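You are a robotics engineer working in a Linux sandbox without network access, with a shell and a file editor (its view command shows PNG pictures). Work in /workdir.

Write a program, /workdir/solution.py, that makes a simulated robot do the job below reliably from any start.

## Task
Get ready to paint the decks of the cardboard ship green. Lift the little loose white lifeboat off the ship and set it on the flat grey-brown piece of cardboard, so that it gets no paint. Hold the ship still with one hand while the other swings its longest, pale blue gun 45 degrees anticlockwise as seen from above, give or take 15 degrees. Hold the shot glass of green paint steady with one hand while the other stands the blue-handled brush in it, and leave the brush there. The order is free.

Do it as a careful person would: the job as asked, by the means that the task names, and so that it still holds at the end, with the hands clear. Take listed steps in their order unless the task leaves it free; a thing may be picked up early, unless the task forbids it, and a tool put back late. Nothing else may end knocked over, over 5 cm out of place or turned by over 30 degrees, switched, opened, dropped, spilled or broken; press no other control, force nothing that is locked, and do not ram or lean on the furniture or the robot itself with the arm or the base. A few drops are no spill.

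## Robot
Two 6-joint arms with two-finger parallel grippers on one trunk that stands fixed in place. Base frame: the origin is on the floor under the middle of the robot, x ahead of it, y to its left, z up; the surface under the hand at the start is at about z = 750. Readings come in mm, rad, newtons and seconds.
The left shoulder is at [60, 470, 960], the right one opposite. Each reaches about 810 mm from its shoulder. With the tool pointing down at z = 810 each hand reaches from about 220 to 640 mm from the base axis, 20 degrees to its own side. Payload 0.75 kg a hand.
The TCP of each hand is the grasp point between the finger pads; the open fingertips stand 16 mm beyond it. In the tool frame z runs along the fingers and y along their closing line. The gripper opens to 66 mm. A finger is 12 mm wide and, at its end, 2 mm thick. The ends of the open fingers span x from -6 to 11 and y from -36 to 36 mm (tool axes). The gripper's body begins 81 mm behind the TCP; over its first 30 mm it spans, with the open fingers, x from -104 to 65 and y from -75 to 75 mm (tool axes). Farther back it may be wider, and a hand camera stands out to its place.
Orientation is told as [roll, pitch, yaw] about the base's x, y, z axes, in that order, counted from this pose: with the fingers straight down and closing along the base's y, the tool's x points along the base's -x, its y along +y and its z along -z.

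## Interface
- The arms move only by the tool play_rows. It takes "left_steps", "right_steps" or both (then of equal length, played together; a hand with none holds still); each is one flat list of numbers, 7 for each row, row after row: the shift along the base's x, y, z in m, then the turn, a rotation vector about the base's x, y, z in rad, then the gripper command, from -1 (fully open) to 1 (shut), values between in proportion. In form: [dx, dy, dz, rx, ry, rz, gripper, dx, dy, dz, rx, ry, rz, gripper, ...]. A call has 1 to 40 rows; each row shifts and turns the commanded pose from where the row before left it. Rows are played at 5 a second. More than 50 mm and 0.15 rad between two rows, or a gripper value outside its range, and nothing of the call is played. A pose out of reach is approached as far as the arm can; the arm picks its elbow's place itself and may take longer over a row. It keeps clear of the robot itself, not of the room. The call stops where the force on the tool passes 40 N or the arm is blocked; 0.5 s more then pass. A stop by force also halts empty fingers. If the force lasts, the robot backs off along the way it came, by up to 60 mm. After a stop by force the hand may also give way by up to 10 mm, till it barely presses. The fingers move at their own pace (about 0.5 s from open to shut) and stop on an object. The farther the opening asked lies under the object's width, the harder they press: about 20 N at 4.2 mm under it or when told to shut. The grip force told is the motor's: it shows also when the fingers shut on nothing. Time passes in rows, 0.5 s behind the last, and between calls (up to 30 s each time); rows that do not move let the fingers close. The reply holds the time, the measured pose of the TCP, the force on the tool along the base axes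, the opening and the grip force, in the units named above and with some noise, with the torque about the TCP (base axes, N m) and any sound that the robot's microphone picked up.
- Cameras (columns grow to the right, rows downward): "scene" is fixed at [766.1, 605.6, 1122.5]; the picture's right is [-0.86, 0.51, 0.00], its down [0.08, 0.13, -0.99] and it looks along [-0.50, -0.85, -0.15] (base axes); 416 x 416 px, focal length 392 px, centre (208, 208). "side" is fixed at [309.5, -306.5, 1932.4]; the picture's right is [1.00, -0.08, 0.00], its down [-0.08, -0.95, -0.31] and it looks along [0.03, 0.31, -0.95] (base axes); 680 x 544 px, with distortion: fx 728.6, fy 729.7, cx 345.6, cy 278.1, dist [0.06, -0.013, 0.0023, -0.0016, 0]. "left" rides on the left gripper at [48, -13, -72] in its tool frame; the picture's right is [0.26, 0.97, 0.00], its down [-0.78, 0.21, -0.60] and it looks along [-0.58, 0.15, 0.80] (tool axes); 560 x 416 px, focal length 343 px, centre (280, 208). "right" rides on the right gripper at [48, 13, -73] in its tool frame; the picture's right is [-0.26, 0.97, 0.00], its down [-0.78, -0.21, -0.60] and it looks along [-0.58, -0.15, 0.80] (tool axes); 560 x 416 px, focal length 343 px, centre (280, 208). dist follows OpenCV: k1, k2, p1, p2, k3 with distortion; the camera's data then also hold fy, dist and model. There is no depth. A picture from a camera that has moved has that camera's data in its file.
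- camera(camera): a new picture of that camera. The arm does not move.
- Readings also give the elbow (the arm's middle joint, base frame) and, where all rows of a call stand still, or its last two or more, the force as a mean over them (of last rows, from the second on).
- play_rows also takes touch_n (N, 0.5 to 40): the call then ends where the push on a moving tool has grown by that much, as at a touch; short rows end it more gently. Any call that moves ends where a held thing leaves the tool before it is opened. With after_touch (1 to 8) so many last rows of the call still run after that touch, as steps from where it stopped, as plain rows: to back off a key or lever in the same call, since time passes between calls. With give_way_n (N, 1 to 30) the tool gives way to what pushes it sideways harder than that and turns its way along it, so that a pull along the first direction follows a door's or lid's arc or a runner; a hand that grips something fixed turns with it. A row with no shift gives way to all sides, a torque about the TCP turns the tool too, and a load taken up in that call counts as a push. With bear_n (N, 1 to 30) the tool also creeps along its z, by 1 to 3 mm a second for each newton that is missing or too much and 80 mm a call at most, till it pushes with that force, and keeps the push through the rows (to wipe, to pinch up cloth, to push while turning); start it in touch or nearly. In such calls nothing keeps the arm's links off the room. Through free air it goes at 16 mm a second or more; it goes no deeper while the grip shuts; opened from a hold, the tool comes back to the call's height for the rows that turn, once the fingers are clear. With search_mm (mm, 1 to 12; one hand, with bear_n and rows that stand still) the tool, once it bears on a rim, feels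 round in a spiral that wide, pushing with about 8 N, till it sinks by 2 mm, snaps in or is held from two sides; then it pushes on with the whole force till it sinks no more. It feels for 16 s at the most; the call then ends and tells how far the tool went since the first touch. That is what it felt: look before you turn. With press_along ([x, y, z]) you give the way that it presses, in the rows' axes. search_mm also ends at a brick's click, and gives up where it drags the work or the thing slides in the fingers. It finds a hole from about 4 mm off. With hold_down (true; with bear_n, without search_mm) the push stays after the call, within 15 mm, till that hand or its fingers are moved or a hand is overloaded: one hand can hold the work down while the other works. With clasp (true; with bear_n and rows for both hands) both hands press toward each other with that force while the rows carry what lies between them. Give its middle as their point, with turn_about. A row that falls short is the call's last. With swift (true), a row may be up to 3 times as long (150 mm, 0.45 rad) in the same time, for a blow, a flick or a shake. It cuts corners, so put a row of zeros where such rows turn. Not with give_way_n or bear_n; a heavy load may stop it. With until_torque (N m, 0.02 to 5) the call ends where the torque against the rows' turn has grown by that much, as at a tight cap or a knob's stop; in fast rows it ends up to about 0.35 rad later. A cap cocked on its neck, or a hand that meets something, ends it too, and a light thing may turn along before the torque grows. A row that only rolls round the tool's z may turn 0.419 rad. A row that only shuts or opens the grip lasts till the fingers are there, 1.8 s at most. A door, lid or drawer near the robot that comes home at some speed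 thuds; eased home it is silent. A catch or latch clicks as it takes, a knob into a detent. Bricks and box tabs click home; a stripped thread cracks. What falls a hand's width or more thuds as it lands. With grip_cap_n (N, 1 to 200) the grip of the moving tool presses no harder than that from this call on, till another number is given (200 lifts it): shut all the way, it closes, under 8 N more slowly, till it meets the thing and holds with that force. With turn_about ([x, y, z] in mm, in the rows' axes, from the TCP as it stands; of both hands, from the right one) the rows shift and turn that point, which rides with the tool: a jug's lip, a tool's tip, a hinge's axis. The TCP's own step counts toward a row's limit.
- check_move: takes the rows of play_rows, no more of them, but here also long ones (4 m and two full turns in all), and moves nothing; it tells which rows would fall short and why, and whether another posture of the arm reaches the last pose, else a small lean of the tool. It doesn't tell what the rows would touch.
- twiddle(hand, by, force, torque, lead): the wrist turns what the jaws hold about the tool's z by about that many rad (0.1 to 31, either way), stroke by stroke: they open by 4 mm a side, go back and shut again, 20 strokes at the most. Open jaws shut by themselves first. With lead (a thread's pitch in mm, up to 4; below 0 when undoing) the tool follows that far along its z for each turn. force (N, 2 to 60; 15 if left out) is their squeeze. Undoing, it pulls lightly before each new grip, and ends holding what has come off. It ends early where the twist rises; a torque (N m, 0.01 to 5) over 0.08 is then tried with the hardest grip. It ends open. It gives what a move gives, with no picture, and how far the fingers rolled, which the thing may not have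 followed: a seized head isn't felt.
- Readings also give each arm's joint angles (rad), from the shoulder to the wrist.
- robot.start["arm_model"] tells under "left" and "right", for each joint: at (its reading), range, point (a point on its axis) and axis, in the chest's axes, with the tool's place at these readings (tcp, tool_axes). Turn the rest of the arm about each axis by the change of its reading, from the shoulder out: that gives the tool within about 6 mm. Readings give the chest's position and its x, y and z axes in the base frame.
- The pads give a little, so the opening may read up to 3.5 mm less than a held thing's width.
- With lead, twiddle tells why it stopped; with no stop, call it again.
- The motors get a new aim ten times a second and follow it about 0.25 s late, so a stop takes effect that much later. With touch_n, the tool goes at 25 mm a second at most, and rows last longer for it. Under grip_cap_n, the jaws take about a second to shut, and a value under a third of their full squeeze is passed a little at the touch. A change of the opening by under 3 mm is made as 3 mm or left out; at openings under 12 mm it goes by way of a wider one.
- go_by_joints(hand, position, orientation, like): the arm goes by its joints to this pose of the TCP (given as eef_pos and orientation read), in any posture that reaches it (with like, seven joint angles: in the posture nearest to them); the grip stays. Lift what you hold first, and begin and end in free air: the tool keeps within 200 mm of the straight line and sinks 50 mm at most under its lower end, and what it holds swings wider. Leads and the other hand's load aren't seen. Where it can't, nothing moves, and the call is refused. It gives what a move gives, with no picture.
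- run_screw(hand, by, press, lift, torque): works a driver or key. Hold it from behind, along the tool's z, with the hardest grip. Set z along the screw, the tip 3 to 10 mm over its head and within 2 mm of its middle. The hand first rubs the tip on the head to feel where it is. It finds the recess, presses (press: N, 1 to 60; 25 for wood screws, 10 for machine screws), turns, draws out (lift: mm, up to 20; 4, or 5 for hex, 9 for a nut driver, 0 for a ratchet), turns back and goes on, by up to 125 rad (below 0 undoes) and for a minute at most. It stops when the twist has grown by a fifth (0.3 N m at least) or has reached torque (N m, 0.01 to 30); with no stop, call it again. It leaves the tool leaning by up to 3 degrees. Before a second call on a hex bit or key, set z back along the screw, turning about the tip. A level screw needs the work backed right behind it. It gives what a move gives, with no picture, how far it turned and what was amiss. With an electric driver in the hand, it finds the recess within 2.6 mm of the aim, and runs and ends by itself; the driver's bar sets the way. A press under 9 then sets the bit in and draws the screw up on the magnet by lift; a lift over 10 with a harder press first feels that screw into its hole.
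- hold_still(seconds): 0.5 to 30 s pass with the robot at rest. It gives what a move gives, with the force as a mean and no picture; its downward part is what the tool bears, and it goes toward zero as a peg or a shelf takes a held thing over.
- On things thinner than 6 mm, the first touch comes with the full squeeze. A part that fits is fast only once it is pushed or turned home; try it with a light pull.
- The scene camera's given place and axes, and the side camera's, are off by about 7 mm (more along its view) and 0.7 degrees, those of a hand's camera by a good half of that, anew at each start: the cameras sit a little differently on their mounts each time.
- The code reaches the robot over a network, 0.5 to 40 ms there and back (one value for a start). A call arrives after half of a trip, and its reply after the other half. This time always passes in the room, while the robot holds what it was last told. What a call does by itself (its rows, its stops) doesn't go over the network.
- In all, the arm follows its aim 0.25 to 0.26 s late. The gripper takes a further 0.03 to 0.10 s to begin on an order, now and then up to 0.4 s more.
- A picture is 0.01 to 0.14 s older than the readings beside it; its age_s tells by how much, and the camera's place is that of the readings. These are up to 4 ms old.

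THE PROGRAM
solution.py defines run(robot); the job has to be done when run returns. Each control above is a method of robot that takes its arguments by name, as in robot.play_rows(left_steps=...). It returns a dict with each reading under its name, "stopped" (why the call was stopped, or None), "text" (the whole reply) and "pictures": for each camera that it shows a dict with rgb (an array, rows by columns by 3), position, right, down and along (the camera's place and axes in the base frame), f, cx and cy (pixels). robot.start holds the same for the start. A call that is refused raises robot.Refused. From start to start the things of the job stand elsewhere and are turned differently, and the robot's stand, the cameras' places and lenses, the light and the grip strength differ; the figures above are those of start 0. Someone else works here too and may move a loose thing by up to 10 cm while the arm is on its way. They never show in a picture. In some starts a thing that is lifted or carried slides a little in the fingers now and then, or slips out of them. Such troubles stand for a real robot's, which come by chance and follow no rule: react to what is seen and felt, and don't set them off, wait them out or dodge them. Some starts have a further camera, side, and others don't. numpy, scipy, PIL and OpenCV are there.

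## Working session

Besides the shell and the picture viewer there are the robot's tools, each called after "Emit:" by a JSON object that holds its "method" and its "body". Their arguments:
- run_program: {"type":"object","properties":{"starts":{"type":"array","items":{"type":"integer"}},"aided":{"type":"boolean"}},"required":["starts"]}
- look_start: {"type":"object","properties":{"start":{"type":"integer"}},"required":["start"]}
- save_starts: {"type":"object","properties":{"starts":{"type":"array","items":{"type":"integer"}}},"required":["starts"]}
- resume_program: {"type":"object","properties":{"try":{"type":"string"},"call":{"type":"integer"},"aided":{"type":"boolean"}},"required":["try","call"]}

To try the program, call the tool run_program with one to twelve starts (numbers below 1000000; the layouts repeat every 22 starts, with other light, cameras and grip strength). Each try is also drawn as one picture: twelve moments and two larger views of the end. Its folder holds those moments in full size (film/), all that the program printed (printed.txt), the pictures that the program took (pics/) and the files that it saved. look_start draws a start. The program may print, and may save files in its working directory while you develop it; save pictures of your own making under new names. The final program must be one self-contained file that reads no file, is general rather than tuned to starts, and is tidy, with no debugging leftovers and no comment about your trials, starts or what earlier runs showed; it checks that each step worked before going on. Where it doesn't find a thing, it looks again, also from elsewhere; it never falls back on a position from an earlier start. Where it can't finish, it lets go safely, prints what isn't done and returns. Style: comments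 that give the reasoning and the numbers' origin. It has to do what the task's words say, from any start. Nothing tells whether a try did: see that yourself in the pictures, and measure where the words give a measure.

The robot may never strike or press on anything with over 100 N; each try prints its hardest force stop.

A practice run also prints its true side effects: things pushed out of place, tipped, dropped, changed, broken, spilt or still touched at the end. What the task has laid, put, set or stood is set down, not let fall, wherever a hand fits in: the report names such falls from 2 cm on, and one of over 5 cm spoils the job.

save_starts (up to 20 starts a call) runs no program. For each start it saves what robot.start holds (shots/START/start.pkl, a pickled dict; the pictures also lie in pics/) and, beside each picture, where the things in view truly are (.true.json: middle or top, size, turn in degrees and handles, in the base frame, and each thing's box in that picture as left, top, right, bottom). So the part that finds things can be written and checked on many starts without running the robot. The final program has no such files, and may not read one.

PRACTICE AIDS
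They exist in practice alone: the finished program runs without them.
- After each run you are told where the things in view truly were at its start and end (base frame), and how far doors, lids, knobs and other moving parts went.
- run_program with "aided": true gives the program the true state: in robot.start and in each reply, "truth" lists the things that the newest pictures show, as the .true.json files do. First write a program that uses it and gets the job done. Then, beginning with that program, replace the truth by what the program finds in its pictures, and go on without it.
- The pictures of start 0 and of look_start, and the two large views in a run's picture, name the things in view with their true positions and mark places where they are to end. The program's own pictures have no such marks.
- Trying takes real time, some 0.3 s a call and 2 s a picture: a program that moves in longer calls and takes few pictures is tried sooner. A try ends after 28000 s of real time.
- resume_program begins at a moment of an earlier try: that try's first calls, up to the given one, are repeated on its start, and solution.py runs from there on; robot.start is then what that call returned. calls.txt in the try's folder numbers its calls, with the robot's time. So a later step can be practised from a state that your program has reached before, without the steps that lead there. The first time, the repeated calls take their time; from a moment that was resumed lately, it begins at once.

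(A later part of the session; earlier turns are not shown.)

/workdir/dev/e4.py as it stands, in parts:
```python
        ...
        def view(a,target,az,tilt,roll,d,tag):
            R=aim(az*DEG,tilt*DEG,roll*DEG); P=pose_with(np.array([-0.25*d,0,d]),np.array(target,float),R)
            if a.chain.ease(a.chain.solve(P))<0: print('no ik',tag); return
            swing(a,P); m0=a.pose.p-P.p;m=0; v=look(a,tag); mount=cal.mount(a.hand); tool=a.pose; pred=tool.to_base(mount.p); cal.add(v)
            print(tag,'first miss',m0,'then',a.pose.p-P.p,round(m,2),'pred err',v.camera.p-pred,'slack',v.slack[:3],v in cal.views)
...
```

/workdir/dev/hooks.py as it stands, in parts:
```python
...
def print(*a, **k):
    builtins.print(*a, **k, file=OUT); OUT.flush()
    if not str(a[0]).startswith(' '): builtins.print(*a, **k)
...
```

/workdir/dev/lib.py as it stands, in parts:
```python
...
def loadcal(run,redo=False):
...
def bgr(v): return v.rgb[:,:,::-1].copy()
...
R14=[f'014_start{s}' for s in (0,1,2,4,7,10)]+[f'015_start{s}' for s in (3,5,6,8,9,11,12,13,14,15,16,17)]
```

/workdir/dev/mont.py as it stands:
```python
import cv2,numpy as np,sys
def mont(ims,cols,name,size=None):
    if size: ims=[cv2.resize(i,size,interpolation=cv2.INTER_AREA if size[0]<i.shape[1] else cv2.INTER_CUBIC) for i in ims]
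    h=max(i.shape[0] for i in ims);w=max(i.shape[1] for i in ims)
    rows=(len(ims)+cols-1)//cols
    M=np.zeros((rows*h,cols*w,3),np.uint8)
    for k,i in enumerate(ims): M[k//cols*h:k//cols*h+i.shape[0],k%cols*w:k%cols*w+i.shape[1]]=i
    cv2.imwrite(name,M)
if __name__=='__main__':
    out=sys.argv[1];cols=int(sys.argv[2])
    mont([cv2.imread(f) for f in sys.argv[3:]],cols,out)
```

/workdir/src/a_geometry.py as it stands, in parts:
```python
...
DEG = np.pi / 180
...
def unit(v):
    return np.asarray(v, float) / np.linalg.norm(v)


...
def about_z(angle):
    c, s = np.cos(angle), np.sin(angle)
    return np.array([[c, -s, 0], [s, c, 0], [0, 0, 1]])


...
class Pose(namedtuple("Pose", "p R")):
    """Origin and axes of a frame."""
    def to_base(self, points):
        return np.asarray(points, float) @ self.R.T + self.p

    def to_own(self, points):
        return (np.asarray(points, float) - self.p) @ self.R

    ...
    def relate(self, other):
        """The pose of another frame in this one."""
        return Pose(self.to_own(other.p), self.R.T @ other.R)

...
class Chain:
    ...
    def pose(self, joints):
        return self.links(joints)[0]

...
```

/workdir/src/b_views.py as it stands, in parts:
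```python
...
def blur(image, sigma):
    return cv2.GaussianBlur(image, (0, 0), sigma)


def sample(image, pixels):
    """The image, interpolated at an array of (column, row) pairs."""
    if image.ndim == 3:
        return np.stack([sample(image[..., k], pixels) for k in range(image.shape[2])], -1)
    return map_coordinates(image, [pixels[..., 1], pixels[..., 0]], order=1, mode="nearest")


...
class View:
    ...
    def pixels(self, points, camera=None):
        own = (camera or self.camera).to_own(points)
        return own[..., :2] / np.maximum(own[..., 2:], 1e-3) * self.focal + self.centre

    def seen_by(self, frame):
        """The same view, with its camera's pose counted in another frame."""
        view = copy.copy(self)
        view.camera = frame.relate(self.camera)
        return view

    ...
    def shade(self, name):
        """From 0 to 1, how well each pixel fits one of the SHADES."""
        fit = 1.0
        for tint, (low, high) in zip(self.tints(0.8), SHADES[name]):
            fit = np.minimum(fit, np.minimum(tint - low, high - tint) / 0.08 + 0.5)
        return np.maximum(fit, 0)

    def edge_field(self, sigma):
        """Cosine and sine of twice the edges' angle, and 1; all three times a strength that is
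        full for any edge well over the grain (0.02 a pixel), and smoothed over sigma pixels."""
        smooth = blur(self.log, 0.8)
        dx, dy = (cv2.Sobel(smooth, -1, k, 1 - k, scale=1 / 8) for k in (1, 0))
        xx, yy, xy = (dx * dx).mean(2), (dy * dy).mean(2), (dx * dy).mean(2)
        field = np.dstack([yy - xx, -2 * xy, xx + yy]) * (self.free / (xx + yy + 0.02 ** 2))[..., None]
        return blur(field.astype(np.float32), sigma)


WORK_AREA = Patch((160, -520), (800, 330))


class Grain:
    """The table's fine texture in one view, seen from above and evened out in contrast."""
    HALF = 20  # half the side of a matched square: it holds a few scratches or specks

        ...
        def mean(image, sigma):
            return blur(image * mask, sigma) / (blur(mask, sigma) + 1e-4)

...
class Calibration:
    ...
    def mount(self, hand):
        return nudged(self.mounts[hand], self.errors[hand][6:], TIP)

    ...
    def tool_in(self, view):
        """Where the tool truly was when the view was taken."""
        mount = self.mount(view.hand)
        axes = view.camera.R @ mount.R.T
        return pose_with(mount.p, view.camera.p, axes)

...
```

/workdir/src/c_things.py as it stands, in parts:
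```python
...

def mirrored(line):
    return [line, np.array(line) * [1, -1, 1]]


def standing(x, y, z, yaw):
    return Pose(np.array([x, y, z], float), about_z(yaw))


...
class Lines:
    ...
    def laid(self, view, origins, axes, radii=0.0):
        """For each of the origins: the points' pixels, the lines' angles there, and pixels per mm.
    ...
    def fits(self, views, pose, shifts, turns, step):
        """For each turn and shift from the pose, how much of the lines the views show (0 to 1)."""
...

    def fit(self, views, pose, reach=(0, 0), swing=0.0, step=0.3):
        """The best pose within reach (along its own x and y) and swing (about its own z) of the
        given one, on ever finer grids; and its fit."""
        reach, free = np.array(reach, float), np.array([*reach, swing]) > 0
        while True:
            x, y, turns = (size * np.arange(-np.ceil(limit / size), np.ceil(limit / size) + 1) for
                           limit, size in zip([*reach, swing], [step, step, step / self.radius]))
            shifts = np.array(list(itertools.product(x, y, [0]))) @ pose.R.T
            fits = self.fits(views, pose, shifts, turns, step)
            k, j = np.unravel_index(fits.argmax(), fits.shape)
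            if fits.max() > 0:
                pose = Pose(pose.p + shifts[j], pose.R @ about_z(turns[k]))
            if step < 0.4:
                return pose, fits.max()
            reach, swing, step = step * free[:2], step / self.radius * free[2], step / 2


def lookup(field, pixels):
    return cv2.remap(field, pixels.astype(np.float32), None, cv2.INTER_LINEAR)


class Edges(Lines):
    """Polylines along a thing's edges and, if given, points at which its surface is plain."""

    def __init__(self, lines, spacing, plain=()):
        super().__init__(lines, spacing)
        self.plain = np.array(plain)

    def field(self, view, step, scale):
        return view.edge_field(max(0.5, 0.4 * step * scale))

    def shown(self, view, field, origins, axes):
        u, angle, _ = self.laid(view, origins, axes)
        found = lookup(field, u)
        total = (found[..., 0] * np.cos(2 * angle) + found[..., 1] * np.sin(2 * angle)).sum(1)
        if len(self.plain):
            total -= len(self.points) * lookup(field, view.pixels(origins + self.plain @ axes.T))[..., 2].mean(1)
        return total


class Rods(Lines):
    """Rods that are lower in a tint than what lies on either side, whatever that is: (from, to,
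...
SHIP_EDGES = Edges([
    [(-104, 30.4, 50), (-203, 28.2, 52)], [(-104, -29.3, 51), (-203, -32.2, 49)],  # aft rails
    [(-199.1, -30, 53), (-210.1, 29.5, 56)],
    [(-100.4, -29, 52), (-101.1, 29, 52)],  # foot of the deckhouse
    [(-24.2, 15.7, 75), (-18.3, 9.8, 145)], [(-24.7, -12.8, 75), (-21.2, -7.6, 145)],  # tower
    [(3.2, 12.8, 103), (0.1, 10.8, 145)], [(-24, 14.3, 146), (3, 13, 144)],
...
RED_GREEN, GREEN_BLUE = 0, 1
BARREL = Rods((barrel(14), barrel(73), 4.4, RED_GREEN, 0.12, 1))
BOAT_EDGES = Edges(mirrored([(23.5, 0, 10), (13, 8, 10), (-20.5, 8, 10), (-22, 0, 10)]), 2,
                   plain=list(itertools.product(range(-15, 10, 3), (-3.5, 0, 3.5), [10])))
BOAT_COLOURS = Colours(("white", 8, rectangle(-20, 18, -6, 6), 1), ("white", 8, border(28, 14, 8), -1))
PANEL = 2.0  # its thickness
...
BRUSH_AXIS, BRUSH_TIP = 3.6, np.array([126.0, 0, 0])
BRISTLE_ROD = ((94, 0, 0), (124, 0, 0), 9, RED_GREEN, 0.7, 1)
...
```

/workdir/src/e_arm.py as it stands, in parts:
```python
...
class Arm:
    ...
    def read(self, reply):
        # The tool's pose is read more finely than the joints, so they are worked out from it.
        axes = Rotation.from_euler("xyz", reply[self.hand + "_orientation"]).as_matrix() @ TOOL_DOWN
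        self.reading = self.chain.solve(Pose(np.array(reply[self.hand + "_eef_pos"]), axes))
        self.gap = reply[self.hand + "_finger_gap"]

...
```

View /workdir/view/a.png

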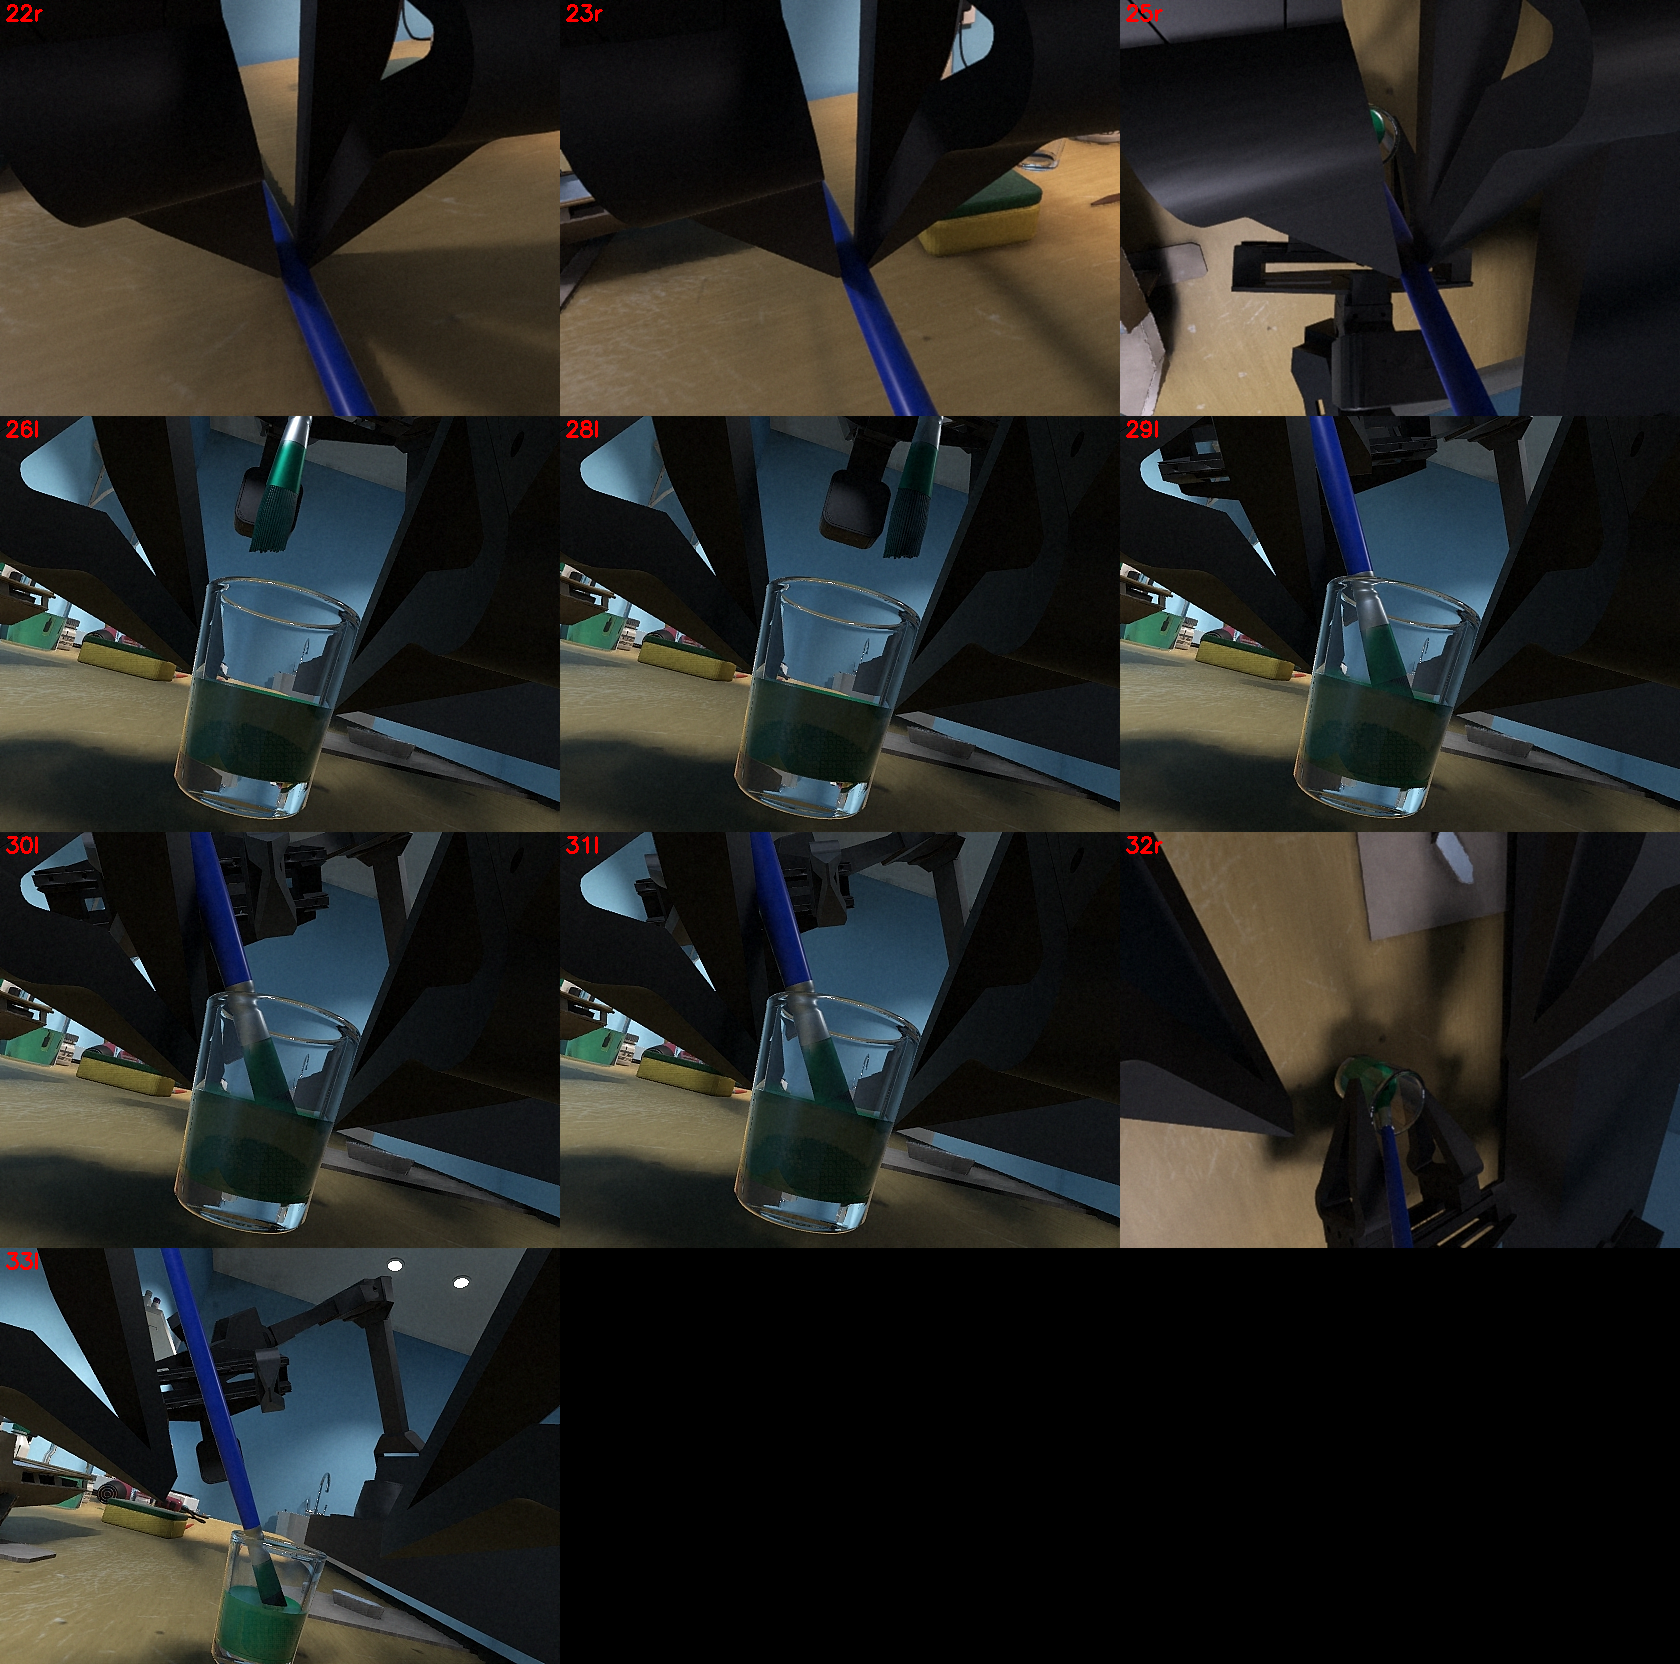

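```bash
cd /workdir && cp -r src dev/src_014 && python - <<'E'
import re
def sub(f,a,b):
    s=open(f).read(); assert s.count(a)==1,(f,a,s.count(a)); open(f,'w').write(s.replace(a,b))
sub('src/b_views.py','''        return blur(field.astype(np.float32), sigma)

''','''        return blur(field.astype(np.float32), sigma)

    def slope_field(self, sigma):
        """The way in which the picture's blue gets brighter, likewise of full length at any edge."""
        smooth = blur(self.log[..., 2], 0.8)
        slope = np.dstack([cv2.Sobel(smooth, -1, k, 1 - k, scale=1 / 8) for k in (1, 0)])
        return blur(slope * (self.free / np.sqrt((slope ** 2).sum(2) + 0.02 ** 2))[..., None], sigma)

''')
sub('src/c_things.py','''class Edges(Lines):
    """Polylines along a thing's edges and, if given, points at which its surface is plain."""

    def __init__(self, lines, spacing, plain=()):
        super().__init__(lines, spacing)
        self.plain = np.array(plain)

''','''class Edges(Lines):
    """Polylines along a thing's edges, whichever side of them is the brighter."""

''')
sub('src/c_things.py','''        total = (found[..., 0] * np.cos(2 * angle) + found[..., 1] * np.sin(2 * angle)).sum(1)
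        if len(self.plain):
            total -= len(self.points) * lookup(field, view.pixels(origins + self.plain @ axes.T))[..., 2].mean(1)
        return total

''','''        return (found[..., 0] * np.cos(2 * angle) + found[..., 1] * np.sin(2 * angle)).sum(1)


class Hull(Lines):
    """A white solid between two outlines, in a frame of some pose. The faces that look up are
    brighter than what lies round it, and those that overhang are darker."""

    def __init__(self, top, bottom, pose):
        top, bottom, lid = pose.to_base(top), pose.to_base(bottom), pose.R[:, 2]
        sides = np.cross(bottom - top, np.roll(top, -1, 0) - top)
        edges, faces = [], []  # for each edge, the normals of the faces on its left and right
        for k in range(len(top)):
            edges += [(top[k - 1], top[k]), (bottom[k - 1], bottom[k]), (top[k], bottom[k])]
            faces += [(lid, sides[k - 1]), (sides[k - 1], -lid), (sides[k], sides[k - 1])]
        super().__init__(edges, 3)
        self.faces = np.array(faces)[self.owners]

    def field(self, view, step, scale):
        return view.slope_field(max(0.5, 0.4 * step * scale))

    def shown(self, view, field, origins, axes):
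        u, angle, _ = self.laid(view, origins, axes)
        found = lookup(field, u)
        leftward = found[..., 0] * np.sin(angle) - found[..., 1] * np.cos(angle)
        facing = np.einsum("ok,pfk->opf", (view.camera.p - origins[:, 0]) @ axes, self.faces) > 0
        contrast = (facing * np.sign(self.faces[..., 2])) @ [1, -1]
        return len(self.points) * (leftward * contrast).sum(1) / np.abs(contrast).sum(1)

''')
sub('src/b_views.py','''        """Cosine and sine of twice the edges' angle, and 1; all three times a strength that is
        full for any edge well over the grain (0.02 a pixel), and smoothed over sigma pixels."""''','''        """Cosine and sine of twice the edges' angle, times a strength that is full for any edge
        well over the grain (0.02 a pixel), and smoothed over sigma pixels."""''')
sub('src/b_views.py','''np.dstack([yy - xx, -2 * xy, xx + yy])''','''np.dstack([yy - xx, -2 * xy])''')
sub('src/c_things.py','''BOAT_EDGES = Edges(mirrored([(23.5, 0, 10), (13, 8, 10), (-20.5, 8, 10), (-22, 0, 10)]), 2,
                   plain=list(itertools.product(range(-15, 10, 3), (-3.5, 0, 3.5), [10])))
''','''BOAT_TOP = np.array([(23, 0, 10), (13, 8, 10), (-20.5, 8, 10), (-22.5, 0, 10), (-20.5, -8, 10), (13, -8, 10)])
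BOAT_BOTTOM = np.array([(18.5, 0, 0), (10, 4.8, 0), (-17.5, 4.8, 0), (-19, 0, 0), (-17.5, -4.8, 0), (10, -4.8, 0)])
BOAT_HULL = Hull(BOAT_TOP, BOAT_BOTTOM, standing(0, 0, 0, 0))
BOAT_EDGES = Edges([[*BOAT_TOP, BOAT_TOP[0]]], 2)
''')
sub('src/c_things.py','''def mirrored(line):
    return [line, np.array(line) * [1, -1, 1]]


''','')
sub('src/c_things.py','''    def fit(self, views, pose, reach=(0, 0), swing=0.0, step=0.3):
        """The best pose within reach (along its own x and y) and swing (about its own z) of the
        given one, on ever finer grids; and its fit."""
        reach, free = np.array(reach, float), np.array([*reach, swing]) > 0
''','''    def fit(self, views, pose, reach=(0, 0), swing=0.0, step=0.3, toll=0.0):
        """The best pose within reach (along its own x and y) and swing (about its own z) of the
        given one, on ever finer grids; and its fit, less the toll for each mm that it lies off."""
        start, reach, free = pose.p, np.array(reach, float), np.array([*reach, swing]) > 0
''')
sub('src/c_things.py','''            fits = self.fits(views, pose, shifts, turns, step)
''','''            fits = self.fits(views, pose, shifts, turns, step) - toll * np.linalg.norm(pose.p + shifts - start, axis=1)
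''')
E
cat > dev/u1.py <<'E'
from lib import *
import time
# ship refit with toll in the tower / gun views
for r in R14:
    cal,V,D=loadcal(r); L=D['log']
    ship0=Pose(*L[12]['room']['ship'])
    txt=open(f'/workdir/runs/{r}/dev.txt').read().split('\n')
    idx=sorted({int(l.split(':')[0]) for l in txt if l[:1]==' ' and (':ship' in l or ':gun' in l)})
    out=[]
    for k in idx:
        row=[]
        for toll in (0,0.01,0.02):
            p,f=SHIP_EDGES.fit([V[k]],ship0,(6,6),3*DEG,2,toll)
            d=ship0.to_own(p.p); row.append(f'{d[0]:.0f},{d[1]:.0f}({f:.2f})')
        out.append(f'{k}{V[k].hand[0]} '+' '.join(row))
    print(r[4:],' | '.join(out[-4:]))
E
cd dev && time python u1.py
```

```text
start0 18r -3,-1(0.64) -1,-2(0.64) -1,-2(0.62) | 19r 1,-2(0.46) 1,-2(0.44) 0,-2(0.43) | 20l -2,-1(0.37) -0,-0(0.37) -0,-0(0.37) | 21l 1,2(0.61) 1,1(0.58) 0,1(0.57)
start1 16r 1,-1(0.64) 0,0(0.64) 0,0(0.64) | 17r 3,-0(0.50) 1,-0(0.47) -0,-0(0.46) | 18l -0,-1(0.38) 0,-0(0.38) 0,0(0.38) | 19l 1,-1(0.54) 1,-1(0.53) 1,-1(0.52)
start2 16r 1,-2(0.66) 1,-2(0.64) 0,-1(0.63) | 17r 2,-1(0.46) 1,-1(0.44) 1,-1(0.42) | 18l 2,-2(0.36) 2,-2(0.34) 0,-2(0.31) | 19l 0,-1(0.59) 0,-1(0.59) 0,-1(0.58)
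start4 20r -0,-1(0.67) -0,-1(0.66) -0,-1(0.65) | 21r -2,-1(0.48) -2,-1(0.46) 0,-1(0.45) | 22l 4,-1(0.36) 0,-1(0.34) 0,-1(0.33) | 23l 1,-0(0.58) 1,-1(0.57) 0,-1(0.56)
start7 16r 1,-1(0.66) 1,-1(0.65) 0,-0(0.65) | 17r -3,-1(0.51) -2,-1(0.49) -1,-1(0.46) | 18l 4,-1(0.38) 1,-2(0.36) 1,-2(0.35) | 19l 3,-1(0.54) 3,-1(0.50) 3,-1(0.47)
start10 18r 2,-0(0.64) -0,1(0.62) 0,1(0.61) | 19r 4,0(0.59) 1,1(0.57) 0,1(0.56) | 20l 4,-1(0.41) 0,-1(0.36) 0,-1(0.36) | 21l 2,-1(0.58) 2,-0(0.56) 1,-0(0.55)
start3 19r 0,2(0.65) -0,2(0.63) 0,2(0.61) | 20r -5,4(0.44) 1,3(0.37) 2,3(0.37) | 21l -1,0(0.38) -0,0(0.37) 0,0(0.37) | 22l -0,-0(0.57) -0,-0(0.57) 0,0(0.57)
start5 18r -0,-0(0.65) -0,-0(0.65) 0,0(0.65) | 19r -4,1(0.47) 1,1(0.45) 1,1(0.44) | 20l -2,-0(0.41) 0,0(0.40) 0,0(0.40) | 21l -1,-1(0.59) 0,0(0.58) 0,0(0.58)
start6 16r 0,-1(0.67) 0,-0(0.66) -0,-0(0.66) | 17r 2,1(0.47) 1,1(0.45) 0,1(0.45) | 18l 2,-1(0.36) -0,-1(0.34) -0,-1(0.32) | 19l 0,-2(0.53) 0,-2(0.51) 0,-2(0.49)
start8 16r -1,-0(0.62) -1,-0(0.61) -1,-0(0.61) | 17r -4,1(0.48) 2,1(0.48) 1,1(0.46) | 18l -3,1(0.36) 0,1(0.35) 0,1(0.34) | 19l -2,-0(0.57) -2,-0(0.55) -2,-0(0.53)
start9 39r -4,2(0.67) -1,1(0.66) -1,1(0.65) | 40r 3,2(0.44) 1,2(0.41) 1,2(0.39) | 41l -6,2(0.38) -2,2(0.32) 0,2(0.31) | 42l -6,-1(0.57) -6,-1(0.51) -6,-1(0.46)
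start11 16r -0,-0(0.69) -0,-0(0.68) 0,0(0.68) | 17r 9,-0(0.37) -2,-0(0.39) 0,-0(0.37) | 18l 4,1(0.33) 0,-0(0.32) 0,0(0.32) | 19l 3,0(0.57) 2,-0(0.55) 2,-0(0.54)
start12 16r -3,1(0.68) -0,-1(0.65) -0,-0(0.64) | 17r -3,0(0.47) 0,0(0.44) 0,0(0.44) | 18l 2,-0(0.40) 1,0(0.38) 0,0(0.37) | 19l -1,0(0.62) 0,0(0.61) 0,0(0.61)
start13 63l -3,3(0.27) -2,3(0.24) -1,3(0.20) | 64l 1,1(0.44) 0,1(0.42) 0,0(0.42) | 65l -2,3(0.38) -1,2(0.35) -1,2(0.32) | 66l 1,0(0.56) 0,-0(0.55) 0,0(0.55)
start14 33r 1,0(0.64) 1,0(0.63) 0,0(0.62) | 34r 3,2(0.48) 2,2(0.44) 1,2(0.42) | 35l -1,0(0.42) -1,0(0.41) -0,0(0.41) | 36l -0,-1(0.52) -0,-0(0.52) 0,-0(0.52)
start15 17r 1,0(0.48) 0,0(0.46) 0,0(0.46) | 18l -1,-1(0.42) -1,-1(0.41) -0,-1(0.40) | 19l -2,-1(0.41) -0,-1(0.39) -0,-1(0.38) | 20l -1,-1(0.64) -1,-1(0.63) -1,-1(0.63)
start16 16r 0,-1(0.67) 0,-1(0.67) 0,-1(0.66) | 17r -1,-0(0.48) -1,-0(0.48) -0,-0(0.46) | 18l -3,-1(0.35) -1,-1(0.33) -0,-0(0.33) | 19l -1,-1(0.63) -1,-1(0.61) -0,-0(0.61)
start17 66r 2,-0(0.64) 1,-0(0.62) 1,-0(0.61) | 67r -2,0(0.54) 0,-0(0.53) 0,0(0.52) | 68l 4,-0(0.41) 0,-0(0.39) 0,-0(0.39) | 69l 1,-0(0.60) 1,-1(0.58) 1,-1(0.58)
real	1m7.542s
user	1m5.551s
sys	0m0.832s
```

```bash
cd /workdir && cat > dev/u2.py <<'E'
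from lib import *
def handle_line(view,mount):
    blue=view.shade("blue")*view.free
    n,lab,st,_=cv2.connectedComponentsWithStats((blue>0.5).astype(np.uint8))
    k=1+st[1:,4].argmax(); m=cv2.dilate((lab==k).astype(np.uint8),np.ones((5,5)))*np.minimum(blue,1)
    rows=np.arange(5,105); w=m[rows]; cx=(w*np.arange(w.shape[1])).sum(1)/np.maximum(w.sum(1),1e-6)
    a=np.polyfit(rows,cx,1); res=np.std(cx-np.polyval(a,rows))
    u=np.array([[np.polyval(a,r),r] for r in (5,105)])
    rays=np.c_[(u-view.centre)/view.focal,[1,1]]@mount.R.T
    P=mount.p-rays*(mount.p[1]/rays[:,1])[:,None]
    return u[:,0],P,res,w.sum(1)[[5,95]]
for r in R14:
    cal,V,D=loadcal(r); L=D['log']
    idx=[k for k,v in enumerate(V) if v.hand=='right' and v.gap<9]
    out=[]
    for k in idx:
        u,P,res,w=handle_line(V[k],cal.mount('right'))
        d=unit(P[1]-P[0]); ang=np.arctan2(d[2],-d[0])/DEG
        out.append(f'{u[0]:.1f} {u[1]:.1f} w{w[0]:.1f} {w[1]:.1f} a{ang:.0f}')
    print(r[4:],' | '.join(out))
E
cd dev && time python u2.py
```

```text
start0 213.7 255.6 w37.2 23.8 a26 | 214.1 255.0 w38.0 26.4 a24 | 215.9 255.2 w41.0 31.0 a21 | 214.9 255.0 w41.0 31.2 a23
start1 196.8 241.4 w43.0 33.6 a22 | 195.9 240.7 w44.0 35.4 a22 | 194.8 241.2 w47.0 39.8 a25 | 194.7 240.3 w47.0 37.0 a23
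start2 205.4 249.3 w34.4 30.9 a25 | 206.1 249.3 w32.7 27.9 a24 | 207.5 250.1 w41.9 31.8 a24 | 207.0 249.1 w41.7 33.0 a22
start4 225.0 264.6 w42.4 34.0 a24 | 225.3 264.8 w42.0 34.0 a24 | 223.7 264.7 w44.7 33.6 a26 | 225.0 264.6 w45.6 38.0 a24
start7 205.1 249.4 w36.0 32.1 a25 | 204.8 249.8 w35.1 31.3 a27 | 205.1 249.6 w41.0 32.0 a26 | 204.8 248.8 w41.0 32.0 a25
start10 195.2 240.8 w37.9 27.4 a24 | 194.7 240.2 w37.2 30.3 a24 | 193.7 241.8 w40.5 33.5 a28 | 194.0 240.2 w40.7 31.3 a25
start3 220.9 261.0 w38.6 26.6 a26 | 221.1 260.8 w38.7 26.6 a25 | 221.7 262.1 w42.3 33.0 a28 | 221.6 260.8 w42.0 33.0 a24
start5 218.6 260.7 w38.0 23.8 a28 | 218.7 260.5 w38.6 25.2 a28 | 220.0 260.0 w41.0 32.5 a24 | 219.8 260.1 w40.6 33.0 a24
start6 219.2 261.3 w41.4 26.0 a28 | 219.2 260.0 w42.0 28.9 a25 | 219.9 260.2 w45.9 36.0 a23 | 219.7 259.7 w45.9 36.0 a23
start8 220.2 260.4 w35.3 30.0 a23 | 220.2 260.6 w36.0 30.0 a24 | 220.7 261.7 w37.5 29.8 a26 | 220.0 261.1 w37.3 29.9 a25
start9 207.5 250.2 w36.9 29.0 a24 | 207.6 249.6 w37.3 30.2 a22 | 207.9 251.1 w41.0 32.8 a25 | 207.9 249.7 w41.0 32.9 a22
start11 220.8 260.8 w38.0 22.8 a28 | 220.1 259.4 w38.6 25.9 a25 | 219.4 257.8 w46.3 33.2 a22 | 219.9 259.6 w45.2 35.0 a26
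start12 212.8 253.8 w40.0 29.2 a23 | 212.4 253.6 w39.3 30.2 a24 | 213.3 255.3 w46.0 35.3 a26 | 213.6 255.8 w44.0 34.3 a27
start13 234.1 269.5 w43.0 34.9 a23 | 234.0 269.4 w44.0 35.5 a22 | 234.3 267.8 w48.6 37.8 a16 | 233.9 270.1 w46.3 35.6 a25
start14 212.2 254.9 w41.2 26.6 a26 | 212.1 254.2 w42.0 29.3 a25 | 211.5 253.5 w46.5 37.0 a24 | 212.7 253.1 w49.0 36.0 a21
start15 221.9 261.3 w37.0 28.8 a24 | 222.5 261.3 w37.3 30.5 a23 | 222.3 261.6 w42.0 35.3 a24 | 221.5 261.8 w39.0 34.0 a26
start16 207.3 250.2 w39.4 28.4 a25 | 209.0 249.1 w34.4 30.0 a20 | 208.5 250.6 w42.8 32.0 a24 | 207.7 250.1 w43.0 32.0 a25
start17 237.0 272.1 w37.7 24.1 a25 | 236.8 271.9 w38.0 24.0 a26 | 238.0 271.5 w41.6 31.0 a21 | 236.6 271.7 w40.0 32.2 a25
real	0m1.800s
user	0m1.535s
sys	0m0.264s
```

```bash
cd /workdir && cat > dev/u3.py <<'E'
from lib import *
def handle_line(view,mount):
    blue=view.shade("blue")*view.free
    n,lab,st,_=cv2.connectedComponentsWithStats((blue>0.5).astype(np.uint8))
    m=lab==1+st[1:,4].argmax()
    g=np.linalg.norm(cv2.Sobel(blur(np.sqrt(view.rgb.astype(np.float32)),1.0),-1,1,0),axis=2)
    rows=np.arange(3,115); lines=[]
    for first in (m[rows].argmax(1),m.shape[1]-1-m[rows,::-1].argmax(1)):
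        a=np.polyfit(rows,first,1)
        # search straight lines near
        o=np.arange(-6,6.01,.2); best=None
        A,B=np.meshgrid(o,o); t=(rows-rows[0])/np.ptp(rows)
        x=np.polyval(a,rows)+A[...,None]*(1-t)+B[...,None]*t
        s=sample(g,np.stack([x,np.broadcast_to(rows,x.shape)],-1)).mean(-1)
        k=np.unravel_index(s.argmax(),s.shape); lines.append(x[k][[0,-1]])
    u=np.c_[np.mean(lines,0),rows[[0,-1]]]
    rays=np.c_[(u-view.centre)/view.focal,[1,1]]@mount.R.T
    P=mount.p-rays*(mount.p[1]/rays[:,1])[:,None]
    return u[:,0],P,lines[1]-lines[0]
for r in R14:
    cal,V,D=loadcal(r); L=D['log']
    idx=[k for k,v in enumerate(V) if v.hand=='right' and v.gap<9]
    out=[]
    for k in idx:
        u,P,w=handle_line(V[k],cal.mount('right'))
        d=unit(P[1]-P[0]); ang=np.arctan2(d[2],-d[0])/DEG
        out.append(f'{u[0]:.1f} {u[1]:.1f} w{w[0]:.1f} {w[1]:.1f} a{ang:.0f}')
    print(r[4:],' | '.join(out))
E
cd dev && time python u3.py
```

```text
start0 211.3 256.6 w41.5 32.8 a22 | 213.5 258.0 w41.4 32.7 a22 | 215.3 258.4 w43.7 33.0 a20 | 213.5 258.4 w40.4 32.5 a23
start1 194.9 245.4 w49.3 37.4 a24 | 194.7 244.6 w47.2 36.5 a23 | 194.5 244.5 w49.0 39.0 a23 | 192.8 244.1 w45.4 37.1 a24
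start2 205.5 252.7 w41.0 30.8 a23 | 205.7 252.6 w41.2 32.6 a22 | 206.9 252.7 w43.3 33.6 a21 | 206.6 252.4 w42.7 32.6 a20
start4 224.2 268.2 w42.6 32.9 a23 | 224.2 268.3 w43.6 34.1 a24 | 224.3 268.0 w47.1 36.7 a23 | 224.6 268.8 w46.3 36.2 a24
start7 204.9 253.1 w42.2 33.2 a24 | 203.8 252.4 w42.5 33.2 a24 | 205.0 252.7 w43.6 32.6 a23 | 203.5 252.7 w40.5 32.6 a25
start10 193.0 242.9 w40.3 32.0 a22 | 193.9 244.2 w40.3 31.9 a23 | 193.3 244.4 w41.4 33.6 a24 | 192.2 243.1 w39.4 30.4 a23
start3 219.0 262.6 w41.6 33.7 a23 | 220.5 263.7 w41.7 32.9 a23 | 221.3 264.5 w43.5 34.5 a24 | 220.8 264.5 w42.5 34.4 a25
start5 216.5 262.3 w40.7 32.6 a25 | 218.3 263.4 w41.1 32.5 a25 | 219.0 263.5 w39.8 31.3 a24 | 219.1 263.8 w39.7 31.9 a24
start6 216.8 261.8 w45.9 35.1 a23 | 218.7 263.1 w45.9 35.4 a22 | 219.4 263.7 w47.3 37.4 a23 | 218.8 263.8 w46.3 37.2 a24
start8 219.2 264.2 w37.1 29.2 a24 | 219.4 264.3 w37.4 29.7 a24 | 219.4 265.0 w39.1 31.9 a25 | 218.5 265.5 w36.5 32.5 a28
start9 205.4 252.1 w41.0 32.3 a22 | 207.0 253.5 w41.6 33.0 a22 | 207.2 254.1 w41.6 34.2 a23 | 206.8 253.9 w40.7 34.2 a23
start11 218.5 260.8 w42.7 33.1 a21 | 219.5 262.0 w43.1 33.7 a22 | 218.6 261.9 w45.6 36.1 a24 | 219.1 262.5 w44.4 35.0 a24
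start12 212.2 256.3 w39.4 31.3 a20 | 211.5 257.1 w42.3 33.4 a23 | 212.1 257.0 w44.1 37.2 a22 | 212.2 258.2 w44.0 34.9 a25
start13 232.2 271.4 w45.7 34.9 a21 | 233.1 272.1 w46.6 36.0 a21 | 234.2 272.8 w48.0 38.4 a21 | 235.0 272.4 w49.7 36.1 a18
start14 209.9 256.3 w44.1 34.7 a23 | 211.3 257.5 w44.5 35.0 a23 | 211.6 257.3 w46.8 37.1 a23 | 211.4 257.5 w46.5 37.6 a23
start15 221.2 263.8 w37.2 30.4 a21 | 221.7 264.7 w39.5 31.8 a23 | 222.1 264.8 w40.9 33.1 a22 | 220.6 265.1 w37.9 32.7 a26
start16 206.5 252.2 w42.2 31.9 a21 | 207.3 252.9 w42.5 33.7 a22 | 207.3 253.6 w43.6 35.7 a23 | 207.7 252.9 w44.6 34.3 a21
start17 235.3 273.9 w40.8 32.9 a24 | 236.3 274.4 w40.7 31.8 a23 | 236.9 274.4 w41.4 32.0 a21 | 235.1 274.9 w37.8 32.4 a27
real	0m3.906s
user	0m3.710s
sys	0m0.216s
```

```bash
cd /workdir && python - <<'E'
def sub(f,a,b):
    s=open(f).read(); assert s.count(a)==1,(f,a,s.count(a)); open(f,'w').write(s.replace(a,b))
s=open('src/c_things.py').read()
a=s.index('    def fit(self, views, pose, reach=(0, 0)'); b=s.index('def lookup(')
s=s[:a]+'''    def fit(self, views, pose, reach=(0, 0, 0), swing=0.0, step=0.3, toll=0.0):
        """The best pose within reach (along its own axes) and swing (about its own z) of the
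        given one, on ever finer grids; and its fit, less the toll for each mm that it lies off."""
        start, limits = pose.p, np.array([*reach, swing * self.radius])
        while True:
            *ranges, arcs = (step * np.arange(-count, count + 1) for count in np.ceil(limits / step))
            shifts, turns = np.array(list(itertools.product(*ranges))) @ pose.R.T, arcs / self.radius
            fits = self.fits(views, pose, shifts, turns, step)
            fits -= toll * np.linalg.norm(pose.p + shifts - start, axis=1)
            k, j = np.unravel_index(fits.argmax(), fits.shape)
            if fits.max() > 0:
                pose = Pose(pose.p + shifts[j], pose.R @ about_z(turns[k]))
            if step < 0.4:
                return pose, fits.max()
            limits, step = step * (limits > 0), step / 2


'''+s[b:]
open('src/c_things.py','w').write(s)
E
grep -n "\.fit(" src/*.py; cat > dev/u4.py <<'E'
from lib import *
def held_of(V,L,cal,k0):
    tool=cal.tool_in(V[k0]); lying=tool.relate(Pose(*L[k0-1]['room']['brush']))
    along = unit(lying.R[:, 0] * [1, 0, 1])
    return Pose(lying.p * [1, 0, 1], np.c_[along, np.cross([0, 1, 0], along), [0, 1, 0]])
if __name__=='__main__':
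  M=Rods(((76, 0, 0), (88, 0, 0), 7.2, GREEN_BLUE, 0.9, -1),BRISTLE_ROD, ((126, 0, 0), (136, 0, 0), 9, RED_GREEN, 0.7, -1),((82, 0, 0), (90, 0, 0), 9, RED_GREEN, 0.7, -1))
  ims=[]
  for r in R14:
    cal,V,D=loadcal(r); L=D['log']
    idx=[k for k,v in enumerate(V) if v.hand=='right' and v.gap<9]
    held=held_of(V,L,cal,idx[0])
    views=[V[k+1].seen_by(cal.tool_in(V[k])) for k in idx[2:4]]
    p,f=M.fit(views,held,(14,30,10),0,2)
    t=[t for t in D['trace'] if t['n']==idx[3]+2 and 'flat paint brush' in t['truth']]
    tipb=cal.tool_in(V[idx[3]]).to_base(held.to_base(BRUSH_TIP)); g=Pose(*L[idx[3]]['room']['glass'])
    print(r[4:],held.to_own(p.p).round(1),round(f,2),[round(M.fit([v],p)[1],2) for v in views])
    if r==R14[0]: print(t[:1])
    v=views[1]; im=np.clip(bgr(v)*1.8,0,255).astype(np.uint8)
    for P,c in ((held,(0,0,255)),(p,(0,255,255))):
        for x in (76,92,126): cv2.circle(im,tuple(int(a) for a in v.pixels(P.to_base([x,0,0]))),3,c,-1)
    ims.append(im[::-1,::-1][:240,130:430].copy())
  mont(ims,6,'/workdir/view/a.png')
E
cd dev && time python u4.py
```

```text
src/f_search.py:35:            pose, fit = SHIP_EDGES.fit(views, self.room["ship"], (6, 6), 3 * DEG, 2)
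src/f_search.py:40:        pose, fit = SHIP_EDGES.fit(views, pose, (12, 12), 5 * DEG, 3)
src/f_search.py:47:            pose, _ = BARREL.fit(views, Pose(ship.to_base(GUN_PIVOT), ship.R), (0, 0), 100 * DEG, 2)
src/f_search.py:48:            pose, fit = BARREL.fit(views, pose, (0, 3), 0, 1)
src/f_search.py:65:            pose, fit = BOAT_EDGES.fit(views, middle, extent, np.pi, 2)
src/f_search.py:81:        pose, fit = BRUSH_RODS.fit(views, pose.shifted(BRUSH_AXIS * UP), (6, 4), 2 * DEG, 1)
src/f_search.py:83:        if fit > 0.35 and BRISTLES.fit(views, pose)[1] > 0.3:
src/f_search.py:88:        pose, fit = GLASS_EDGES.fit(views, pose, (8, 8), 0, 1)
src/g_job.py:302:        found, fit = HELD_BRUSH_RODS.fit(views + [own.seen_by(right.pose)], held, (15, 0), 12 * DEG, 1.5)
start0 [7.  6.5 2.5] 0.49 [np.float64(0.49), np.float64(0.48)]
[{'n': 31, 't': 300.4, 'hand': 'right', 'reading': array([0.71, 0.68, 1.34, 1.35, 0.92, 1.27]), 'gap': 6.6, 'stopped': None, 'load': 20, 'sag': array([-0.  , -0.03,  0.03,  0.06, -0.01, -0.06]), 'sound': [], 'truth': {'lifeboat': {'name': 'lifeboat', 'centre': [236.0, 42.0, 757.0], 'size': [46.0, 16.0, 10.0], 'yaw': -54.0, 'tilt': 0, 'foot_top_z': [752.0, 762.0]}, 'cardboard test panel': {'name': 'cardboard test panel', 'centre': [235.0, 43.0, 751.0], 'size': [150.0, 90.0, 2.0], 'yaw': -88.0, 'tilt': 0, 'foot_top_z': [750.0, 752.0]}, 'cardboard ship': {'name': 'cardboard ship', 'centre': [584.0, 35.0, 843.0], 'size': [422.0, 140.0, 186.0], 'yaw': -96.0, 'tilt': 0, 'foot_top_z': [750.0, 936.0]}, 'shot glass of paint': {'name': 'shot glass of paint', 'centre': [415.0, 53.0, 775.0], 'size': [43.0, 42.0, 50.0], 'yaw': -105.0, 'tilt': 1, 'foot_top_z': [750.0, 801.0]}, 'flat paint brush': {'name': 'flat paint brush', 'centre': [413.0, 52.0, 950.0], 'size':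 [253.0, 11.0, 8.0], 'yaw': -158.0, 'tilt': 90, 'foot_top_z': [823.0, 1076.0]}}}]
start1 [2.3 0.  0. ] 0.49 [np.float64(0.47), np.float64(0.5)]
start2 [ 2.3 -4.8  0.2] 0.49 [np.float64(0.44), np.float64(0.53)]
start4 [ 3.2  3.8 -1. ] 0.54 [np.float64(0.53), np.float64(0.55)]
start7 [12.   7.5  1.8] 0.34 [np.float64(0.5), np.float64(0.23)]
start10 [ 2.3 -0.   1.2] 0.46 [np.float64(0.6), np.float64(0.36)]
start3 [ 3.7  2.5 -0.2] 0.49 [np.float64(0.52), np.float64(0.47)]
start5 [3.3 3.5 1.8] 0.44 [np.float64(0.43), np.float64(0.45)]
start6 [ 5.  -0.   1.2] 0.47 [np.float64(0.49), np.float64(0.44)]
start8 [2.5 1.5 3.5] 0.49 [np.float64(0.48), np.float64(0.5)]
start9 [4.7 4.8 1.2] 0.43 [np.float64(0.48), np.float64(0.4)]
start11 [-1.2 -7.2  0.5] 0.44 [np.float64(0.32), np.float64(0.54)]
start12 [ 1.5 -2.5  0.5] 0.41 [np.float64(0.45), np.float64(0.39)]
start13 [-1.7 -7.5 -1.5] 0.47 [np.float64(0.4), np.float64(0.53)]
start14 [ 2.5  1.  -3. ] 0.46 [np.float64(0.51), np.float64(0.42)]
start15 [-2.7 -6.2  0.2] 0.52 [np.float64(0.49), np.float64(0.55)]
start16 [3.5 6.  1.8] 0.54 [np.float64(0.51), np.float64(0.57)]
start17 [7.3 8.8 3.5] 0.44 [np.float64(0.55), np.float64(0.35)]
real	0m3.171s
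user	0m3.048s
sys	0m0.240s
```

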